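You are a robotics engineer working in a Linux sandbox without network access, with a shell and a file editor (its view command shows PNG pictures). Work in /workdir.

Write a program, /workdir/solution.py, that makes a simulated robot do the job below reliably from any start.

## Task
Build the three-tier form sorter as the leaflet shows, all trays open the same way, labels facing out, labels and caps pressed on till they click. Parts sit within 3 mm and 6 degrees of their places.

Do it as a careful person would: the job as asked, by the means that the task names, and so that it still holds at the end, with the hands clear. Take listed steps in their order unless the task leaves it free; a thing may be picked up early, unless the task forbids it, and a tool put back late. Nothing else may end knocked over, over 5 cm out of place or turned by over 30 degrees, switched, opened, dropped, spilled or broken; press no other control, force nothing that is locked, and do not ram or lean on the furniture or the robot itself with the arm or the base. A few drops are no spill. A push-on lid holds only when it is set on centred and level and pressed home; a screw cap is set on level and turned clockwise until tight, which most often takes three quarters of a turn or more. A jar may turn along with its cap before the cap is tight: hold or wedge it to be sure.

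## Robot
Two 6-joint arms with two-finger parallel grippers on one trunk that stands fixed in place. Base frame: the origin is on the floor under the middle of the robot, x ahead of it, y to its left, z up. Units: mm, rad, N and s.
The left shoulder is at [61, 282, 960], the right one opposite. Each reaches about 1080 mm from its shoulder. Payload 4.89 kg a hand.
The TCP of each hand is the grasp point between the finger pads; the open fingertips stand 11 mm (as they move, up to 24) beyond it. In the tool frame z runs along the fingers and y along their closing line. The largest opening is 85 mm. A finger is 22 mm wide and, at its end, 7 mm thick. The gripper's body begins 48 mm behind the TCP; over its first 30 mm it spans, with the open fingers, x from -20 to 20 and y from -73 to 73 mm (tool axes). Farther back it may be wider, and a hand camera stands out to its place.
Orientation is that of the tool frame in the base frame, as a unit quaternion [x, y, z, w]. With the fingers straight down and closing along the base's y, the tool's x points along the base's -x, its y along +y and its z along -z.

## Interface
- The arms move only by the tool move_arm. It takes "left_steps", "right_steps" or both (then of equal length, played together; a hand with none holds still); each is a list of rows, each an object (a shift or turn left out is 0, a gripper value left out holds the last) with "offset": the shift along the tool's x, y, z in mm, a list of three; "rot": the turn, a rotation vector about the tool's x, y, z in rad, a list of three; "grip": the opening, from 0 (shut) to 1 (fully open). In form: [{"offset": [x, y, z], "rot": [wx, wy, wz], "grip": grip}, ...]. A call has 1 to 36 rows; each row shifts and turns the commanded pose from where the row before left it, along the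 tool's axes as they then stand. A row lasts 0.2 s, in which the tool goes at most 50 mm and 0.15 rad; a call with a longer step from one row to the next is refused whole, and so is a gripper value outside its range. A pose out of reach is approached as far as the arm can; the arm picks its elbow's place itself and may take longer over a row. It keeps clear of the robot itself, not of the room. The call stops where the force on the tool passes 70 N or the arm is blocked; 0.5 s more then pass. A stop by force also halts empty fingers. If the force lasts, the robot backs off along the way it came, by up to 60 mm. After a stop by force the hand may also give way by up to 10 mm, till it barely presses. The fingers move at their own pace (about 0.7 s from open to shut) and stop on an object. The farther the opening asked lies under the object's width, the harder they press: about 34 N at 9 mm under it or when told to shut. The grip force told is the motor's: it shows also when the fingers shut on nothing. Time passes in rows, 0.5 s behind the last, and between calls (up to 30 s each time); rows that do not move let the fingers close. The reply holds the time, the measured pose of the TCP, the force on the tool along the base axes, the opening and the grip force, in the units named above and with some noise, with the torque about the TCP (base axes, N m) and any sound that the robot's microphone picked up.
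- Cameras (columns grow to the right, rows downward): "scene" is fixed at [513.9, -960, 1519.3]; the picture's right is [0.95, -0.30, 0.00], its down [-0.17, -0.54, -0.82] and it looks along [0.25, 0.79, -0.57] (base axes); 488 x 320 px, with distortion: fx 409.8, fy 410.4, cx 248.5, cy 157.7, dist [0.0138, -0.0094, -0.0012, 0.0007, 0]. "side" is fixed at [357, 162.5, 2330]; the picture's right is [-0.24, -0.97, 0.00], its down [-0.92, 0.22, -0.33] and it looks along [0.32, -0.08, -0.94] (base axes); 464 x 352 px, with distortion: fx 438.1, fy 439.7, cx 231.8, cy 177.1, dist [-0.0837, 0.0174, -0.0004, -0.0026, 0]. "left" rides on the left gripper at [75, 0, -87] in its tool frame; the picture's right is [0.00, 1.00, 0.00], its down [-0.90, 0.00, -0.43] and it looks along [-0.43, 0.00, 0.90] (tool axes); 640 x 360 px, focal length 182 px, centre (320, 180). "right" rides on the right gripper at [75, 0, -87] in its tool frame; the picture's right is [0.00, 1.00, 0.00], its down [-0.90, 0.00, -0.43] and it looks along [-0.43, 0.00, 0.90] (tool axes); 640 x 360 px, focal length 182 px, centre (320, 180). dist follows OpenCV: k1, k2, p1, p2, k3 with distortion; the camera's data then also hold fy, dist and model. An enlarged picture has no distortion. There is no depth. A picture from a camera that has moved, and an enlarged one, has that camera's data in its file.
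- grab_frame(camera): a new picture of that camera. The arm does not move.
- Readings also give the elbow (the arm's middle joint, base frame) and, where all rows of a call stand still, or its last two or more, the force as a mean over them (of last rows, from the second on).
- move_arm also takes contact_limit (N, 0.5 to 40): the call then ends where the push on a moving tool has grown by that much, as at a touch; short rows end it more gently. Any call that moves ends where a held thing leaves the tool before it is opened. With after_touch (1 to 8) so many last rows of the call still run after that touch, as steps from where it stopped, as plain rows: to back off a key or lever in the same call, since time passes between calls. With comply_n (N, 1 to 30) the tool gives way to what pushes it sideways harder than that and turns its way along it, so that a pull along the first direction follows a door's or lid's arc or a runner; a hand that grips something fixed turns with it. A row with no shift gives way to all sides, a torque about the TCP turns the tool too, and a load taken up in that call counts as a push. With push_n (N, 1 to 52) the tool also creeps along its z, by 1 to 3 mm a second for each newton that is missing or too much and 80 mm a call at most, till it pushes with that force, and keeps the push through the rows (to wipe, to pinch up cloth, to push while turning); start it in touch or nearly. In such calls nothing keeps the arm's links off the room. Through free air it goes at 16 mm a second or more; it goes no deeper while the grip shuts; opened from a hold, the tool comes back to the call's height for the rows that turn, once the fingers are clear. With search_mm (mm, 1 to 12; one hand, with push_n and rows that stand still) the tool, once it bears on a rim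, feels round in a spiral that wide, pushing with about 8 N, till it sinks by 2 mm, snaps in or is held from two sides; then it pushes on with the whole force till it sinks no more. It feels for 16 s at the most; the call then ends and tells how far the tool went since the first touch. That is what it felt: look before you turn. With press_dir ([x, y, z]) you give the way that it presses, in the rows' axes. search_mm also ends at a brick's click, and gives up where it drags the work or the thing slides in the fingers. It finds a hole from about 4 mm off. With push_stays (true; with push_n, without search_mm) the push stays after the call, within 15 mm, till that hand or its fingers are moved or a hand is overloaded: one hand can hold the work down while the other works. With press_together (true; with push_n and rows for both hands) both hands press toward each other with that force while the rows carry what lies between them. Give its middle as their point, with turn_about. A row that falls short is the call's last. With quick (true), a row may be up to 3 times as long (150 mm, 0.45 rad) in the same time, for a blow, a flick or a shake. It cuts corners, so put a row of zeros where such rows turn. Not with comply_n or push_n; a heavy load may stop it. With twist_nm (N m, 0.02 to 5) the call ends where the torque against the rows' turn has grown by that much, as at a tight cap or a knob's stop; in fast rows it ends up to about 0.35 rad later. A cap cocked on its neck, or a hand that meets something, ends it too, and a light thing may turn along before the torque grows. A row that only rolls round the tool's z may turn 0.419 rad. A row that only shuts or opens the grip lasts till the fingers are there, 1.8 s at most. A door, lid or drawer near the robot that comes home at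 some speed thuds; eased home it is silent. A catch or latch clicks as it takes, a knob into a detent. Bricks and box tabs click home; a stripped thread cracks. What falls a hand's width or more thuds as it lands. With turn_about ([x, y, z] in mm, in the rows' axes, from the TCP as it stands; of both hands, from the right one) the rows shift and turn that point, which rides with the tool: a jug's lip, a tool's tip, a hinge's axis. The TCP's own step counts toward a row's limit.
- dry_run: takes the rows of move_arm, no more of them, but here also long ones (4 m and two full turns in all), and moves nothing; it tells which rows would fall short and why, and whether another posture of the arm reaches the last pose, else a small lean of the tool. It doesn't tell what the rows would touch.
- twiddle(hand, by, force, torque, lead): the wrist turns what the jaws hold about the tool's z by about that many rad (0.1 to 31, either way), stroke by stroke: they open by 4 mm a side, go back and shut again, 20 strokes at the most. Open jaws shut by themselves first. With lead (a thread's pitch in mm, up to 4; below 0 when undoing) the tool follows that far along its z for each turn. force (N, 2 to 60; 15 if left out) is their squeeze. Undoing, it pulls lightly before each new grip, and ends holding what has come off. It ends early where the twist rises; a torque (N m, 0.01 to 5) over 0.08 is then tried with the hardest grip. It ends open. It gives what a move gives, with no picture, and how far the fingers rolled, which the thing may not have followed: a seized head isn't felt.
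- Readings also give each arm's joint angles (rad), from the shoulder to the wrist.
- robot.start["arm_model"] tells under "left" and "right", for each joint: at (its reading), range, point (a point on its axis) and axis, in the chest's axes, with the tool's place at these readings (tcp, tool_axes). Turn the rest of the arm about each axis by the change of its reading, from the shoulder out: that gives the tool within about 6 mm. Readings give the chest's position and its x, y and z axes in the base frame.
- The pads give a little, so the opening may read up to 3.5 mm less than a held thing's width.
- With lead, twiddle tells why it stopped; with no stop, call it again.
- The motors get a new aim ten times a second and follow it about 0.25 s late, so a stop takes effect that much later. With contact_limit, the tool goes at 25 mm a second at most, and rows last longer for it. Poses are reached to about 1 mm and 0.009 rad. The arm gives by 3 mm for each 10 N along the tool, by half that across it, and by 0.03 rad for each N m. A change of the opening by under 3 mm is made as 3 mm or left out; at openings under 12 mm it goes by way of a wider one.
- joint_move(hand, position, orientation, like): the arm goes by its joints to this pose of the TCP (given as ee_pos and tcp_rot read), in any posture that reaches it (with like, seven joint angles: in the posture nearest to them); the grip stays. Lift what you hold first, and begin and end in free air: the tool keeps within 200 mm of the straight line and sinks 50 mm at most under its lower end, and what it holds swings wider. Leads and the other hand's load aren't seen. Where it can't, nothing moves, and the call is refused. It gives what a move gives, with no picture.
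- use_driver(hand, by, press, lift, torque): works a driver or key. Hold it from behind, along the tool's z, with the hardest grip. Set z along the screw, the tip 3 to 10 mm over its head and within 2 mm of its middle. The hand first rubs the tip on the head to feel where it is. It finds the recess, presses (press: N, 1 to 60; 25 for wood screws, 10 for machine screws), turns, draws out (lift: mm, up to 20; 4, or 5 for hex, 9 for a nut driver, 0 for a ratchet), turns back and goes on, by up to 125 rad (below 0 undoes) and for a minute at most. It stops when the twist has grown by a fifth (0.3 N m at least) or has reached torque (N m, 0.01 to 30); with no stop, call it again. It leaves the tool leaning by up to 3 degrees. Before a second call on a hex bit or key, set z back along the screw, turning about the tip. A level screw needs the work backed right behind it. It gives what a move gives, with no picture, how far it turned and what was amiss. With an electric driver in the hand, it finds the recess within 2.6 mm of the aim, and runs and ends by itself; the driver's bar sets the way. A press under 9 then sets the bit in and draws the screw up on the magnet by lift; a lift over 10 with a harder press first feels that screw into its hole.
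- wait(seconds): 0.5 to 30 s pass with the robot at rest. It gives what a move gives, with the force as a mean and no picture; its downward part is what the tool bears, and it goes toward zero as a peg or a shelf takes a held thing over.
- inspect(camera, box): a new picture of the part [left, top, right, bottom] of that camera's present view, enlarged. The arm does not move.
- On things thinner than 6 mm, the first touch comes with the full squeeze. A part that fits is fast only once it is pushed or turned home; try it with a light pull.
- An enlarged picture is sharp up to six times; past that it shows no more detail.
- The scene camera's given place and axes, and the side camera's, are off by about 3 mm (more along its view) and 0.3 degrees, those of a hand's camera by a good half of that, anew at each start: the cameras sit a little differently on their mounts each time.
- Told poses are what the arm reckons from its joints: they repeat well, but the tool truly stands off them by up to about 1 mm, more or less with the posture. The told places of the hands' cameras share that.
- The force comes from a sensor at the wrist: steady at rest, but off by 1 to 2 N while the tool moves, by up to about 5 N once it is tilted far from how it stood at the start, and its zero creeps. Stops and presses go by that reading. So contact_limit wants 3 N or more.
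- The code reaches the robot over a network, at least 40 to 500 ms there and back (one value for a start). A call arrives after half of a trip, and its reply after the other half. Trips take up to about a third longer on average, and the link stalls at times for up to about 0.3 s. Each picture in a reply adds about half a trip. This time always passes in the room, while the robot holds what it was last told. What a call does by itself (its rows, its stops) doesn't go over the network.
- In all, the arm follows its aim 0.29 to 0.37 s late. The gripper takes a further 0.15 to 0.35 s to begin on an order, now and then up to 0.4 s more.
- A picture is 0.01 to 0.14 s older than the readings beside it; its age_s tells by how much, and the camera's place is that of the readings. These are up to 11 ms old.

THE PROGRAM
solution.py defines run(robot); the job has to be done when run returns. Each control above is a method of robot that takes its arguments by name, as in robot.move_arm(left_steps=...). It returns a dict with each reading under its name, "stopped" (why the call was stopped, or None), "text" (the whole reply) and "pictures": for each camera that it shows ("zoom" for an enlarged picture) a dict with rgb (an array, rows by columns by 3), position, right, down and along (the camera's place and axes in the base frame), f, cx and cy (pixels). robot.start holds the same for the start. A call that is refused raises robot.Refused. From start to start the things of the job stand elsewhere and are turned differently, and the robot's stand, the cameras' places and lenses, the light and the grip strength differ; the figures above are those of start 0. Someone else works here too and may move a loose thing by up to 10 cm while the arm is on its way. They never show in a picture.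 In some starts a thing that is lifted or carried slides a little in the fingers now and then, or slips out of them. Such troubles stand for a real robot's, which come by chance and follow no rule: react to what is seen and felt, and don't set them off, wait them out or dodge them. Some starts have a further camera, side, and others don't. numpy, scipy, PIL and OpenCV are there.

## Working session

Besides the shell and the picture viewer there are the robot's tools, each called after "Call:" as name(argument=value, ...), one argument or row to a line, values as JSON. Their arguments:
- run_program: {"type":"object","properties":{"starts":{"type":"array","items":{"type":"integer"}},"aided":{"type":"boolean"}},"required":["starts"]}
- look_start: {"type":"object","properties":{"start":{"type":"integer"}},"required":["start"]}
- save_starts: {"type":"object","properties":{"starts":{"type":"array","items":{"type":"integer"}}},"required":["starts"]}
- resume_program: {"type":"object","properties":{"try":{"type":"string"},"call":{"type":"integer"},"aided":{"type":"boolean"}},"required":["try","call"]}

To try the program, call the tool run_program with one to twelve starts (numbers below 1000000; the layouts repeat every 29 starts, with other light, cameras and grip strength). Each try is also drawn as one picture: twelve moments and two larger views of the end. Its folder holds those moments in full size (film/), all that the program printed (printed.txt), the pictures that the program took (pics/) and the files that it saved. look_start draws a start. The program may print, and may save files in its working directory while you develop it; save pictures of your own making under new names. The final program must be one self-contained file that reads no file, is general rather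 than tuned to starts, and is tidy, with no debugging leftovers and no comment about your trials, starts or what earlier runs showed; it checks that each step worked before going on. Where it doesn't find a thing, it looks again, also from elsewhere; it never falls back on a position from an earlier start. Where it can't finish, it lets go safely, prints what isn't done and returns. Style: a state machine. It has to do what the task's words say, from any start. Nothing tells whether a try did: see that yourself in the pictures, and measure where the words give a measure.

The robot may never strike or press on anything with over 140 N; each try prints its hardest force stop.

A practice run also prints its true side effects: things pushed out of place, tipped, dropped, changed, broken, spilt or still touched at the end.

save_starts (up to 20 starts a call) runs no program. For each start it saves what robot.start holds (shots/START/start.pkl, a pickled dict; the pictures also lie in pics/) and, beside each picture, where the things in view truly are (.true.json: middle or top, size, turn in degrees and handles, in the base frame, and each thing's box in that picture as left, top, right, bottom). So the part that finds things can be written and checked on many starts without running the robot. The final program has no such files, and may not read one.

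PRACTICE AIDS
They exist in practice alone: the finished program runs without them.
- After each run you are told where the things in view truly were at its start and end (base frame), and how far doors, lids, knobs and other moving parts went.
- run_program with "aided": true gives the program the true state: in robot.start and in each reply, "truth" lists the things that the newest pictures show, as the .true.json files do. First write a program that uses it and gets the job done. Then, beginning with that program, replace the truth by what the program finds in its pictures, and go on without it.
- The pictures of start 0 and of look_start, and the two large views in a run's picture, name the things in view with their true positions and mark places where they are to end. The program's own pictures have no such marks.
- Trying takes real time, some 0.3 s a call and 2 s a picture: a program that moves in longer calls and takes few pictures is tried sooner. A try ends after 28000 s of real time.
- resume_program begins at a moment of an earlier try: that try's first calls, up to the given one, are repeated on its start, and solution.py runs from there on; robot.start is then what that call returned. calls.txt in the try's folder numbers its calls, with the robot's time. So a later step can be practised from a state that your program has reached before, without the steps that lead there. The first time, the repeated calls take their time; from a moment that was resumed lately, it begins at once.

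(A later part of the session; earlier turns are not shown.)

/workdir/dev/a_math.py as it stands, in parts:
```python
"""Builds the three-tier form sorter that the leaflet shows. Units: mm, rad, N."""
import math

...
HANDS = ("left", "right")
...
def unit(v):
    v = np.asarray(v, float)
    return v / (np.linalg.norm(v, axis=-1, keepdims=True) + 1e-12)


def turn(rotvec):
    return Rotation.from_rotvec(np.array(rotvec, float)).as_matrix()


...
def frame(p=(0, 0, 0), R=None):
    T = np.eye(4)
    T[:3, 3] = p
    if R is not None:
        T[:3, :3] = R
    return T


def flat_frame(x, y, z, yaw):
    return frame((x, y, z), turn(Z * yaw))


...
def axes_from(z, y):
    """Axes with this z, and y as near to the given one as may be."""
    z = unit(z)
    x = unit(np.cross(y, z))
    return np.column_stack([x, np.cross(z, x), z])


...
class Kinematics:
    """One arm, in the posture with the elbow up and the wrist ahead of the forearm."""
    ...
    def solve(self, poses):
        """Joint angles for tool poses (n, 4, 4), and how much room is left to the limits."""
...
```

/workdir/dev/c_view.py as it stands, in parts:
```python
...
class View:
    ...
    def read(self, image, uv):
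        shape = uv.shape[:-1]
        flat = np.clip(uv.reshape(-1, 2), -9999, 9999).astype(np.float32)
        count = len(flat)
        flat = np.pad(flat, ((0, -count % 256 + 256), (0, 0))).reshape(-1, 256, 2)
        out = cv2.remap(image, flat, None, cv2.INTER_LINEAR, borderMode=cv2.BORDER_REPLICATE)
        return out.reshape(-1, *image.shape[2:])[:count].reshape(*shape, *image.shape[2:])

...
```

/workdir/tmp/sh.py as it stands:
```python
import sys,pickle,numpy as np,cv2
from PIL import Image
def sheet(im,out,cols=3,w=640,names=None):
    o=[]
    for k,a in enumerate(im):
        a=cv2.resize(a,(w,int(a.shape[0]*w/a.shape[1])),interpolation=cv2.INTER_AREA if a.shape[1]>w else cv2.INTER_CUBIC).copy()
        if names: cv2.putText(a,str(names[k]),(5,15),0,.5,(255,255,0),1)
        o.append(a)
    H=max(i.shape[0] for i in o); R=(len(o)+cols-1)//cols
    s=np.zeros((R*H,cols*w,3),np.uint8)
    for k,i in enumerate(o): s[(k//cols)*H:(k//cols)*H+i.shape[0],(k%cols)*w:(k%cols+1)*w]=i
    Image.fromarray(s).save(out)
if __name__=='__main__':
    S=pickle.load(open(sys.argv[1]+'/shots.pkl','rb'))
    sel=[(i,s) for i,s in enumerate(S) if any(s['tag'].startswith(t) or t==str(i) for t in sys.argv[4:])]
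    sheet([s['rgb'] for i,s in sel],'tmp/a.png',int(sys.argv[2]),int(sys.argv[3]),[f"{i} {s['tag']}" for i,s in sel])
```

View /workdir/tmp/a.png

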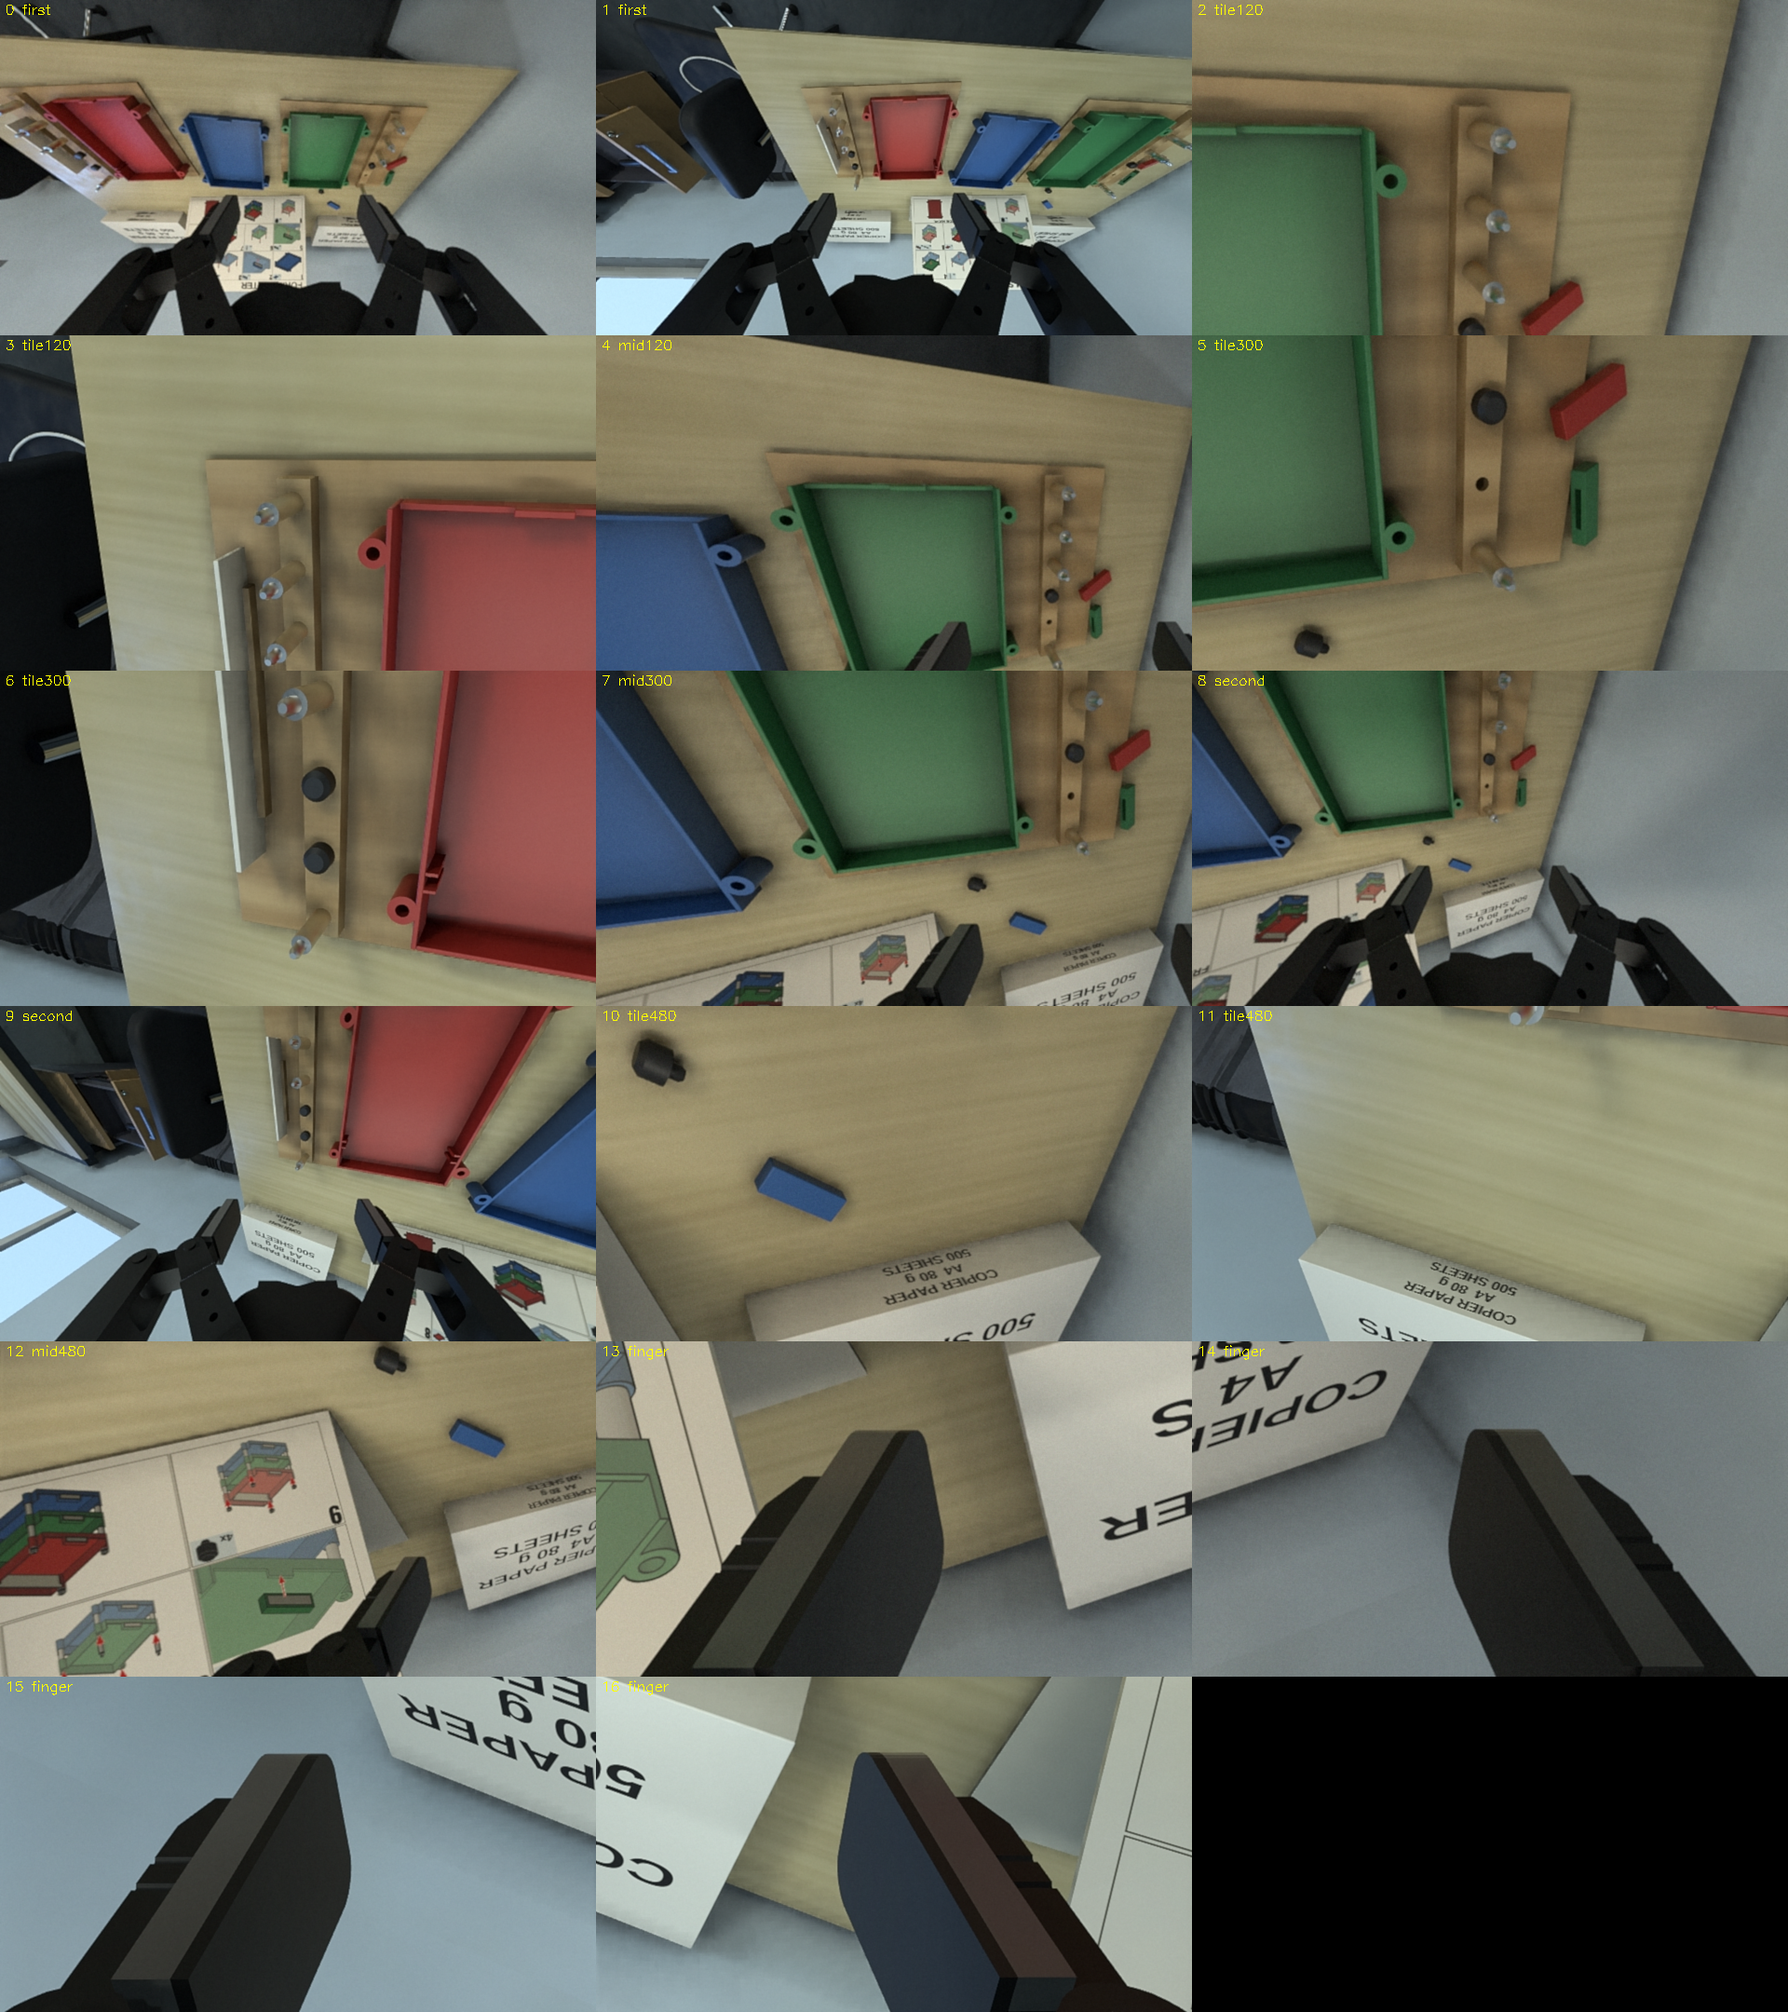

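```bash
cd /workdir; cat > tmp/reach.py <<'E'
import sys,json,glob,pickle
exec(open('dev/a_math.py').read())
st=pickle.load(open('shots/0/start.pkl','rb'))
K={h:Kinematics(st,h) for h in HANDS}
def truth(i):
    T={}
    for f in glob.glob(f'shots/{i}/pics/*.true.json'):
        for t in json.load(open(f))['things']: T[t['name']]=t
    return T
for i in range(29):
    T=truth(i); b=T['blue form tray']; yaw=np.radians((b['yaw']+90+90)%180-90)
    s=pickle.load(open(f'shots/{i}/start.pkl','rb'))
    out=[]
    for h,sg in (('right',-1),('left',1)):
      for off,tilt in ((0,0),(0,30),(0,45),(30,45),(50,45)):
        for pull in range(0,200,5):
            F=flat_frame(b['centre'][0]-pull,b['centre'][1],892,yaw)
            R=axes_from(turn(X*np.radians(-sg*tilt))@-Z,X)
            P=F@frame((70,sg*off,43+45),R)
            ok=max(K[h].solve([P,P@frame((0,0,0),turn(Z*np.pi))])[1])
            if ok>0.03: break
        out.append(pull)
    print(i,b['centre'][:2],b['yaw'],out, s['left_ee_pos'],s['right_ee_pos'], list(s['pictures']))
E
python tmp/reach.py
```

```text
0 [830.0, 50.0] -96.0 [90, 0, 0, 0, 0, 45, 0, 0, 0, 0] [705.8, 290.4, 991.1] [399.0, -600.9, 1010.6] ['scene', 'right', 'left', 'side']
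1 [872.0, 144.0] -81.0 [195, 135, 100, 95, 90, 45, 0, 0, 0, 0] [589.6, 340.0, 986.2] [660.9, -210.7, 1045.9] ['scene', 'right', 'left', 'side']
2 [774.0, -15.0] -90.0 [5, 0, 0, 0, 0, 20, 0, 0, 0, 0] [615.3, 246.2, 1067.8] [691.2, -368.9, 1053.5] ['scene', 'right', 'left', 'side']
3 [857.0, 70.0] -94.0 [135, 45, 10, 0, 0, 60, 15, 0, 0, 0] [694.9, 311.8, 989.3] [544.3, -135.4, 1083.1] ['scene', 'right', 'left', 'side']
4 [849.0, 73.0] -89.0 [130, 50, 20, 10, 5, 50, 0, 0, 0, 0] [516.8, 331.5, 992.9] [412.4, -585.5, 999.2] ['scene', 'right', 'left', 'side']
5 [787.0, 52.0] -83.0 [60, 0, 0, 0, 0, 0, 0, 0, 0, 0] [585.1, 252.3, 1063.7] [544.9, -130.0, 1087.6] ['scene', 'right', 'left', 'side']
6 [823.0, -32.0] -92.0 [45, 0, 0, 0, 0, 80, 10, 0, 0, 0] [645.3, 188.8, 1023.2] [378.3, -630.8, 1034.2] ['scene', 'right', 'left', 'side']
7 [843.0, -8.0] -88.0 [75, 15, 0, 0, 0, 85, 10, 0, 0, 0] [715.0, 372.4, 999.0] [519.0, -210.8, 1082.1] ['scene', 'right', 'left', 'side']
8 [808.0, -33.0] -96.0 [25, 0, 0, 0, 0, 70, 5, 0, 0, 0] [664.1, 293.9, 1031.6] [592.5, -237.5, 1026.8] ['scene', 'right', 'left', 'side']
9 [831.0, -102.0] -86.0 [25, 0, 0, 0, 0, 130, 30, 0, 0, 0] [651.5, 167.2, 1021.6] [675.3, -436.2, 1042.2] ['scene', 'right', 'left', 'side']
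10 [832.0, -6.0] -89.0 [65, 0, 0, 0, 0, 70, 0, 0, 0, 0] [298.8, 522.1, 1024.5] [672.1, -286.5, 1035.0] ['scene', 'right', 'left', 'side']
11 [807.0, 130.0] -86.0 [135, 45, 15, 0, 0, 0, 0, 0, 0, 0] [621.4, 393.5, 1070.5] [554.6, -81.7, 1088.9] ['scene', 'right', 'left', 'side']
12 [858.0, 0.0] -94.0 [95, 15, 0, 0, 0, 100, 40, 15, 10, 5] [308.8, 526.0, 984.7] [554.9, -285.6, 1018.8] ['scene', 'right', 'left', 'side']
13 [803.0, 27.0] -93.0 [55, 0, 0, 0, 0, 30, 0, 0, 0, 0] [519.8, 300.1, 1017.8] [626.9, -232.2, 981.6] ['scene', 'right', 'left', 'side']
14 [818.0, 1.0] -89.0 [55, 0, 0, 0, 0, 55, 0, 0, 0, 0] [577.6, 169.1, 1022.3] [665.8, -256.0, 1028.3] ['scene', 'right', 'left', 'side']
15 [863.0, 35.0] 90.0 [120, 45, 15, 10, 0, 85, 20, 0, 0, 0] [648.7, 345.9, 1052.7] [632.6, -247.2, 1065.5] ['scene', 'right', 'left', 'side']
16 [851.0, -68.0] -95.0 [50, 0, 0, 0, 0, 135, 60, 35, 25, 20] [633.4, 143.3, 1026.1] [544.9, -285.5, 1023.4] ['scene', 'right', 'left', 'side']
17 [822.0, 77.0] -79.0 [115, 55, 30, 25, 25, 15, 0, 0, 0, 0] [634.4, 307.3, 1010.2] [528.1, -188.6, 1065.0] ['scene', 'right', 'left', 'side']
18 [834.0, 15.0] -90.0 [80, 10, 0, 0, 0, 65, 0, 0, 0, 0] [569.7, 186.7, 1037.2] [530.5, -182.0, 1058.8] ['scene', 'right', 'left', 'side']
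19 [795.0, 63.0] -85.0 [75, 5, 0, 0, 0, 0, 0, 0, 0, 0] [652.1, 344.1, 1029.8] [542.1, -144.2, 1081.8] ['scene', 'right', 'left', 'side']
20 [820.0, 11.0] -95.0 [60, 0, 0, 0, 0, 55, 0, 0, 0, 0] [623.2, 298.3, 1055.5] [606.5, -242.3, 988.1] ['scene', 'right', 'left', 'side']
21 [854.0, -9.0] -93.0 [85, 15, 0, 0, 0, 100, 35, 10, 5, 0] [556.7, 223.4, 1062.2] [716.1, -350.4, 992.7] ['scene', 'right', 'left', 'side']
22 [881.0, 123.0] -83.0 [195, 125, 95, 85, 80, 60, 0, 0, 0, 0] [642.4, 448.8, 995.9] [551.9, -98.6, 1036.9] ['scene', 'right', 'left', 'side']
23 [830.0, 97.0] -86.0 [130, 50, 20, 10, 5, 20, 0, 0, 0, 0] [664.3, 419.7, 1037.9] [652.6, -170.5, 1032.5] ['scene', 'right', 'left', 'side']
24 [821.0, 57.0] -87.0 [95, 20, 0, 0, 0, 30, 0, 0, 0, 0] [633.2, 357.2, 980.7] [607.4, -285.3, 1022.7] ['scene', 'right', 'left', 'side']
25 [844.0, 93.0] -86.0 [145, 65, 35, 25, 20, 35, 0, 0, 0, 0] [303.8, 544.9, 1001.6] [663.8, -231.4, 1035.2] ['scene', 'right', 'left', 'side']
26 [829.0, 58.0] -92.0 [100, 15, 0, 0, 0, 40, 0, 0, 0, 0] [547.9, 258.1, 1048.9] [541.9, -143.5, 1072.6] ['scene', 'right', 'left', 'side']
27 [800.0, -13.0] -95.0 [25, 0, 0, 0, 0, 50, 0, 0, 0, 0] [592.9, 251.9, 1015.8] [559.8, -275.0, 982.6] ['scene', 'right', 'left', 'side']
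28 [883.0, 47.0] -86.0 [150, 80, 55, 50, 45, 95, 30, 0, 0, 0] [636.2, 314.4, 1006.1] [563.2, -258.8, 1015.9] ['scene', 'right', 'left', 'side']
```

```bash
cd /workdir; cat > tmp/m1.py <<'E'
import sys; sys.path.insert(0,'tmp')
from sh import *
im=[];nm=[]
for s in (31,34,38,40,44):
    S=pickle.load(open(f'runs/012_start{s}/shots.pkl','rb'))
    for k in (0,1,5,6): im.append(S[k]['rgb']); nm.append(f'{s} {S[k]["tag"]}')
sheet(im,'tmp/a.png',4,480,nm)
E
python tmp/m1.py; cat tmp/tri.py; cat runs/012_start29/printed.txt | tail -5; nproc; free -m
```

```text
exec(open('dev/a_math.py').read());exec(open('dev/c_view.py').read())
import pickle,sys,json
from PIL import Image
sys.path.insert(0,'tmp'); from sh import sheet
np.set_printoptions(precision=2,suppress=True,linewidth=150)
S=pickle.load(open('runs/008_start10/shots.pkl','rb'))
M0,x=pickle.load(open('tmp/ba.pkl','rb')); D=frame(x[:3],turn(x[3:6])); B=flat_frame(*x[6:10])
def V(i): return View(S[i],told_camera(S[i])@D)
def V4(n):
    p=json.load(open(f'runs/004_start10/pics/{n}.json')); p['rgb']=np.array(Image.open(f'runs/004_start10/pics/{n}.png')); return View(p,told_camera(p)@D)
def param_fit(model,p0,views,reach=(6,3,2),show=None):
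    p=np.array(p0,float)
    for rc in reach:
        obs=[]
        for v in views:
            L=np.array(model(p,v)); t=np.linspace(.1,.9,12)[None,:,None]
            P=(L[:,:1]*(1-t)+L[:,1:]*t).reshape(-1,3); d=np.repeat(unit(L[:,1]-L[:,0]),12,0)
            uv=v.project(P); tg=unit(v.project(P+d*.1)-uv); n=tg[:,::-1]*(1,-1)
            o,st=v.edges(uv,n,rc); k=v.inside(uv)&(st>.008); obs.append((v,uv+o[:,None]*n,n,k))
        def res(q):
            out=[]
            for v,e,n,k in obs:
                L=np.array(model(q,v)); P=(L[:,:1]*(1-t)+L[:,1:]*t).reshape(-1,3)
                out.append((((v.project(P)-e)*n).sum(1))[k])
            return np.concatenate(out+[(q-p0)*.2])
        p=least_squares(res,p,loss='cauchy',f_scale=.7).x
    ims=[]
    for v in views:
        a=v.rgb.copy()
        for l in model(p,v):
            u=v.project(np.array(l)); cv2.line(a,tuple((u[0]*16).astype(int).tolist()),tuple((u[1]*16).astype(int).tolist()),(255,255,0),1,cv2.LINE_AA,4)
        ims.append(a)
    sheet(ims,'tmp/a.png',3,600); return p
if __name__=='__main__':
    def model(p,v):
        hl,th,hw,lip,tw,tt,H,tth=p
        L=[[(-hl,-60,lip),(-hl,-tw,lip)],[(-hl,60,lip),(-hl,tw,lip)],[(-hl+th,-60,lip),(-hl+th,-tw-9,lip)],[(-hl+th,60,lip),(-hl+th,tw+9,lip)],
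           [(-hl,-tw,tt),(-hl,tw,tt)],[(-hl+tth,-tw,tt),(-hl+tth,tw,tt)]]
        for s in (-1,1):
            L+=[[(-hl,s*tw,lip),(-hl,s*tw,tt)],[(-hl,s*tw,tt),(-hl+tth,s*tw,tt)],[(-78,s*hw,H),(78,s*hw,H)],[(-78,s*(hw-th),H),(78,s*(hw-th),H)],[(-hl,s*hw,H),(-100,s*hw,H)],[(-hl,s*(hw-th),H),(-100,s*(hw-th),H)]]
        L+=[[(hl,-78,H),(hl,78,H)],[(hl-th,-78,H),(hl-th,78,H)]]
        return apply(B,L)
    print(param_fit(model,[117,3,82.5,14,15,23,36,3],[V4('008_zoom'),V(10),V(14),V(18),V(26),V(34),V(9),V(39),V4('010_zoom')],(14,6,3,2)))
2
               total        used        free      shared  buff/cache   available
Mem:            3984         331        3453          13         418        3652
Swap:              0           0           0
```

View /workdir/tmp/a.png

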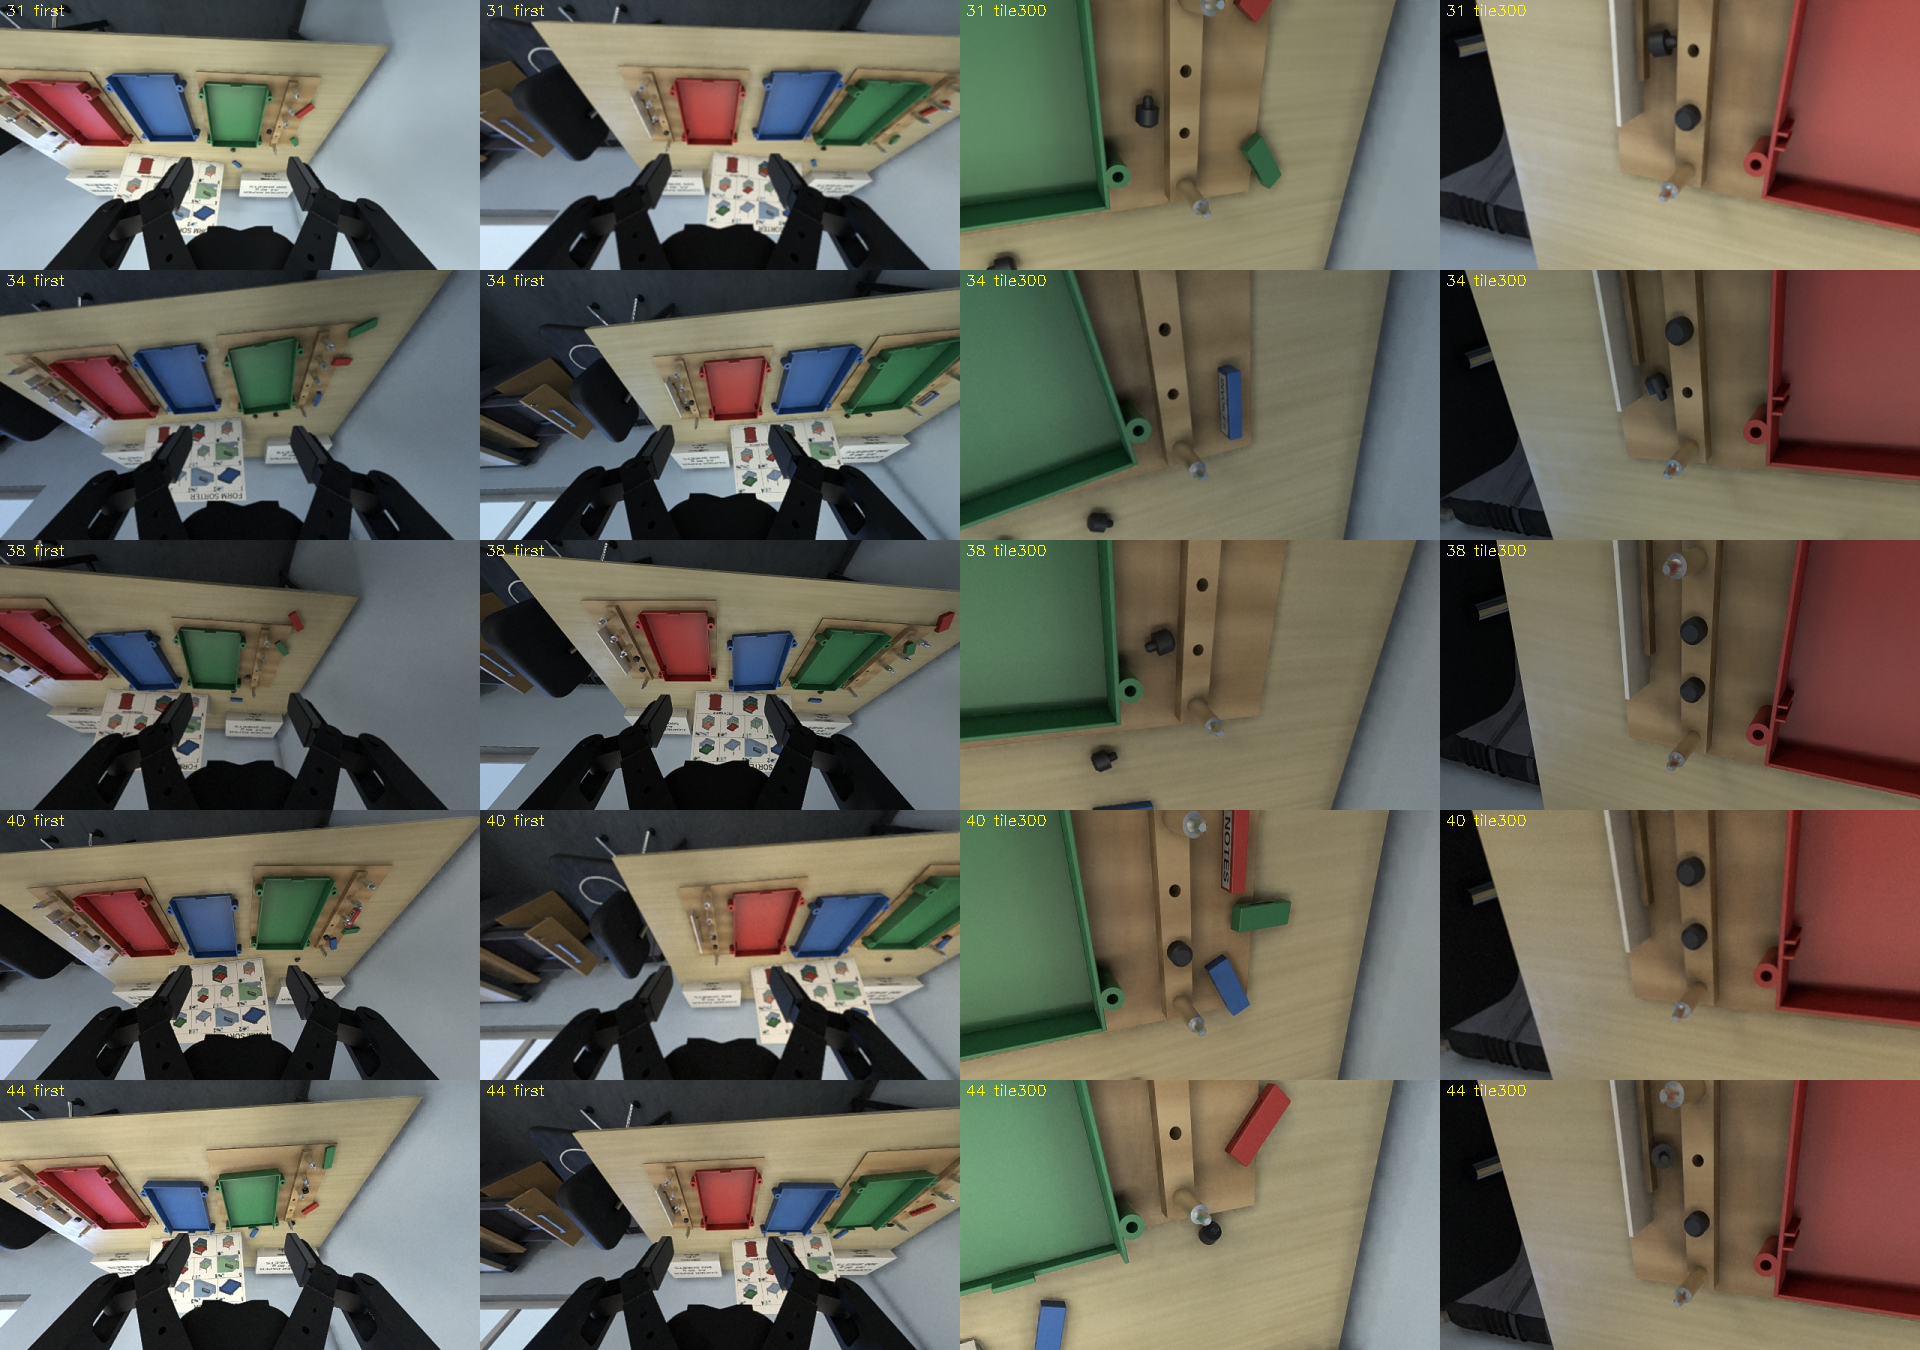

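```bash
cd /workdir; cat > dev/b_shape.py <<'E'


# ------------------------------------------------------------------ shapes

class Shape:
    """A body of boxes (three ranges each) and upright rods (x, y, z0, z1, r0, r1).

    Rings (x, y, z, r) and closed paths are further lines that show on it.
    """

    def __init__(self, boxes=(), rods=(), rings=(), paths=(), pitch=4.0):
        boxes = np.sort(np.array(boxes, float).reshape(-1, 3, 2), axis=2)
        self.low, self.high = boxes[..., 0], boxes[..., 1]
        self.rods = np.array(rods, float).reshape(-1, 6)
        self.radii = self.rods[:, 4:].max(1)
        self.pitch = pitch
        lines = [self._box_lines(low, high) for low, high in zip(self.low, self.high)]
        lines += [self._ring(x, y, z, r) for x, y, z0, z1, r0, r1 in self.rods
                  for z, r in ((z0, r0), (z1, r1))]
        creases = np.concatenate(lines)
        self.lines = np.concatenate(
            [creases[self._is_crease(creases)]] + [self._ring(*ring) for ring in rings]
            + [self._line(a, b) for path in paths for a, b in zip(path, np.roll(path, 1, 0))])
        self.points = self.lines[:, 0]
        self.least, self.most = self.points.min(0), self.points.max(0)
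        self.middle = (self.least + self.most) / 2
        self.size = float(np.linalg.norm(self.most - self.middle))

    def _line(self, a, b):
        a, b = np.array(a, float), np.array(b, float)
        count = max(1, round(np.linalg.norm(b - a) / self.pitch))
        points = a + (np.arange(count)[:, None] + 0.5) / count * (b - a)
        return np.stack([points, np.tile(unit(b - a), (count, 1))], 1)

    def _ring(self, x, y, z, r):
        angle = np.linspace(0, 2 * np.pi, max(16, round(7 * r / self.pitch)), endpoint=False)
        c, s, o = np.cos(angle), np.sin(angle), np.zeros_like(angle)
        return np.stack([np.stack([x + r * c, y + r * s, z + o], 1), np.stack([-s, c, o], 1)], 1)

    def _box_lines(self, low, high):
        corners = np.array(list(itertools.product((0, 1), repeat=3)))
        return np.concatenate([self._line(np.where(a, high, low), np.where(b, high, low))
                               for a, b in itertools.combinations(corners, 2)
                               if np.abs(a - b).sum() == 1])

    def _is_crease(self, lines):
        points, along = lines[:, 0], lines[:, 1]
        u = np.where(np.abs(along[:, 2:]) > 0.9, X, Z)
        v = np.cross(along, u)
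        filled = sum(self.distance(points + 0.4 * (a * u + b * v)) < 0
                     for a in (-1, 1) for b in (-1, 1))
        return filled % 2 == 1

    def distance(self, points):
        """How far the points lie outside the body."""
        nearest = np.full(points.shape[:-1], np.inf)
        for low, high in zip(self.low, self.high):
            out = np.maximum(low - points, points - high)
            far = np.maximum(out, 0)
            nearest = np.minimum(nearest, np.sqrt(np.einsum("...i,...i", far, far))
                                 + np.minimum(out.max(-1), 0))
        for (x, y, z0, z1), r in zip(self.rods[:, :4], self.radii):
            a = np.hypot(points[..., 0] - x, points[..., 1] - y) - r
            b = np.maximum(z0 - points[..., 2], points[..., 2] - z1)
            nearest = np.minimum(nearest, np.hypot(np.maximum(a, 0), np.maximum(b, 0))
                                 + np.minimum(np.maximum(a, b), 0))
        return nearest

    def hides(self, points, eye, slack=0.3):
        """Whether the body, made smaller by the slack, stands between the eye and each point."""
        way = (eye - points)[:, None] + 1e-7
        p = points[:, None]
        a, b = (self.low + slack - p) / way, (self.high - slack - p) / way
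        enter, leave = np.minimum(a, b).max(2), np.maximum(a, b).min(2)
        hidden = (np.maximum(enter, 0) < np.minimum(leave, 1)).any(1)
        off = p[..., :2] - self.rods[:, :2]
        run = (way[..., :2] ** 2).sum(2)
        mid = -(off * way[..., :2]).sum(2) / run
        radii = self.rods[:, 4:].min(1) - slack
        half = np.sqrt(np.maximum(mid ** 2 - ((off ** 2).sum(2) - radii ** 2) / run, 0))
        a = (self.rods[:, 2] + slack - p[..., 2]) / way[..., 2]
        b = (self.rods[:, 3] - slack - p[..., 2]) / way[..., 2]
        enter = np.maximum(np.minimum(a, b), mid - half)
        leave = np.minimum(np.maximum(a, b), mid + half)
        return hidden | (np.maximum(enter, 0) < np.minimum(leave, 1)).any(1)

    def outline(self, eye):
        """The points and directions of the lines that the eye sees."""
        lines = [self.lines]
        for x, y, z0, z1, r0, r1 in self.rods:
            span = math.hypot(eye[0] - x, eye[1] - y)
            if span > 1.5 * r0:
                for side in (-1, 1):
                    angle = math.atan2(eye[1] - y, eye[0] - x) + side * math.acos(r0 / span)
                    c, s = math.cos(angle), math.sin(angle)
                    lines.append(self._line((x + r0 * c, y + r0 * s, z0),
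                                            (x + r1 * c, y + r1 * s, z1)))
        lines = np.concatenate(lines)
        return lines[~self.hides(lines[:, 0], eye)]
E
sed -i 's/^import math$/import itertools\nimport math/' dev/a_math.py
python - <<'E'
import sys; sys.path.insert(0,'tmp')
from sh import *
S=pickle.load(open('runs/008_start10/shots.pkl','rb'))
print([(i,s['tag'],s['cam']) for i,s in enumerate(S)])
for r in ('009','010','011'):
    S2=pickle.load(open(f'runs/{r}_start10/shots.pkl','rb')); print(r,[(i,s['tag']) for i,s in enumerate(S2)])
S=pickle.load(open('runs/012_start29/shots.pkl','rb'))
im=[np.clip((S[k]['rgb']/255.)**.55*255,0,255).astype(np.uint8) for k in (13,14,15,16)]
sheet(im,'tmp/a.png',2,900)
print([(S[k]['f'],S[k]['cx'],S[k]['cy'],S[k]['w']) for k in (13,14,15,16)], S[13].keys())
E
ls runs/004_start10/pics | head -80 | tr '\n' ' '
```

```text
[(0, 'finger85', 'left'), (1, 'finger85', 'left'), (2, 'finger85', 'left'), (3, 'finger60', 'left'), (4, 'finger60', 'left'), (5, 'finger60', 'left'), (6, 'finger20', 'left'), (7, 'finger20', 'left'), (8, 'finger20', 'left'), (9, 'hFL', 'left'), (10, 'tab', 'left'), (11, 'hFR', 'left'), (12, 'hBL', 'left'), (13, 'hFL', 'left'), (14, 'tab', 'left'), (15, 'hFR', 'left'), (16, 'hBL', 'left'), (17, 'hFL', 'left'), (18, 'tab', 'left'), (19, 'hFR', 'left'), (20, 'hBL', 'left'), (21, 'hFL', 'left'), (22, 'tab', 'left'), (23, 'hFR', 'left'), (24, 'hBL', 'left'), (25, 'hFL', 'left'), (26, 'tab', 'left'), (27, 'hFR', 'left'), (28, 'hBL', 'left'), (29, 'hFL', 'left'), (30, 'tab', 'left'), (31, 'hFR', 'left'), (32, 'hBL', 'left'), (33, 'hFL', 'left'), (34, 'tab', 'left'), (35, 'hFR', 'left'), (36, 'hBL', 'left'), (37, 'tray', 'left'), (38, 'hBL', 'left'), (39, 'hBR', 'left'), (40, 'hFR', 'left'), (41, 'hFL', 'left'),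 (42, 'tray', 'left'), (43, 'hBL', 'left'), (44, 'hBR', 'left'), (45, 'hFR', 'left'), (46, 'hFL', 'left'), (47, 'tray', 'left'), (48, 'hBL', 'left'), (49, 'hBR', 'left'), (50, 'hFR', 'left'), (51, 'hFL', 'left'), (52, 'tray', 'left'), (53, 'hBL', 'left'), (54, 'hBR', 'left'), (55, 'hFR', 'left'), (56, 'hFL', 'left'), (57, 'grip0_85', 'right'), (58, 'grip0_20', 'right'), (59, 'grip90_85', 'right'), (60, 'grip90_20', 'right')]
009 [(0, 'lab'), (1, 'labg'), (2, 'labR'), (3, 'labR'), (4, 'labR'), (5, 'labR'), (6, 'ris'), (7, 'risg'), (8, 'rish'), (9, 'risR'), (10, 'rish'), (11, 'risin'), (12, 'risdone')]
010 [(0, 'a'), (1, 'a'), (2, 'a'), (3, 'a'), (4, 'a'), (5, 'a'), (6, 'a')]
011 [(0, 'b'), (1, 'b'), (2, 'b'), (3, 'rib'), (4, 'rib'), (5, 'rib'), (6, 'rib'), (7, 'b')]
[(1090.8, 742.0, -77.9, 85.0), (1090.8, -102.0, -77.9, 85.0), (1090.8, 742.0, -77.9, 85.0), (1090.8, -102.0, -77.9, 85.0)] dict_keys(['position', 'right', 'down', 'along', 'f', 'cx', 'cy', 'age_s', 'rgb', 'tag', 'cam', 'tool', 'w', 'truth'])
000_left.json 000_left.png 000_right.json 000_right.png 000_scene.json 000_scene.png 000_side.json 000_side.png 005_left.json 005_left.png 007_left.json 007_left.png 008_zoom.json 008_zoom.png 010_zoom.json 010_zoom.png 014_left.json 014_left.png 015_zoom.json 015_zoom.png 016_zoom.json 016_zoom.png 018_zoom.json 018_zoom.png 019_zoom.json 019_zoom.png 022_zoom.json 022_zoom.png 026_right.json 026_right.png 027_zoom.json 027_zoom.png 029_zoom.json 029_zoom.png 
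```

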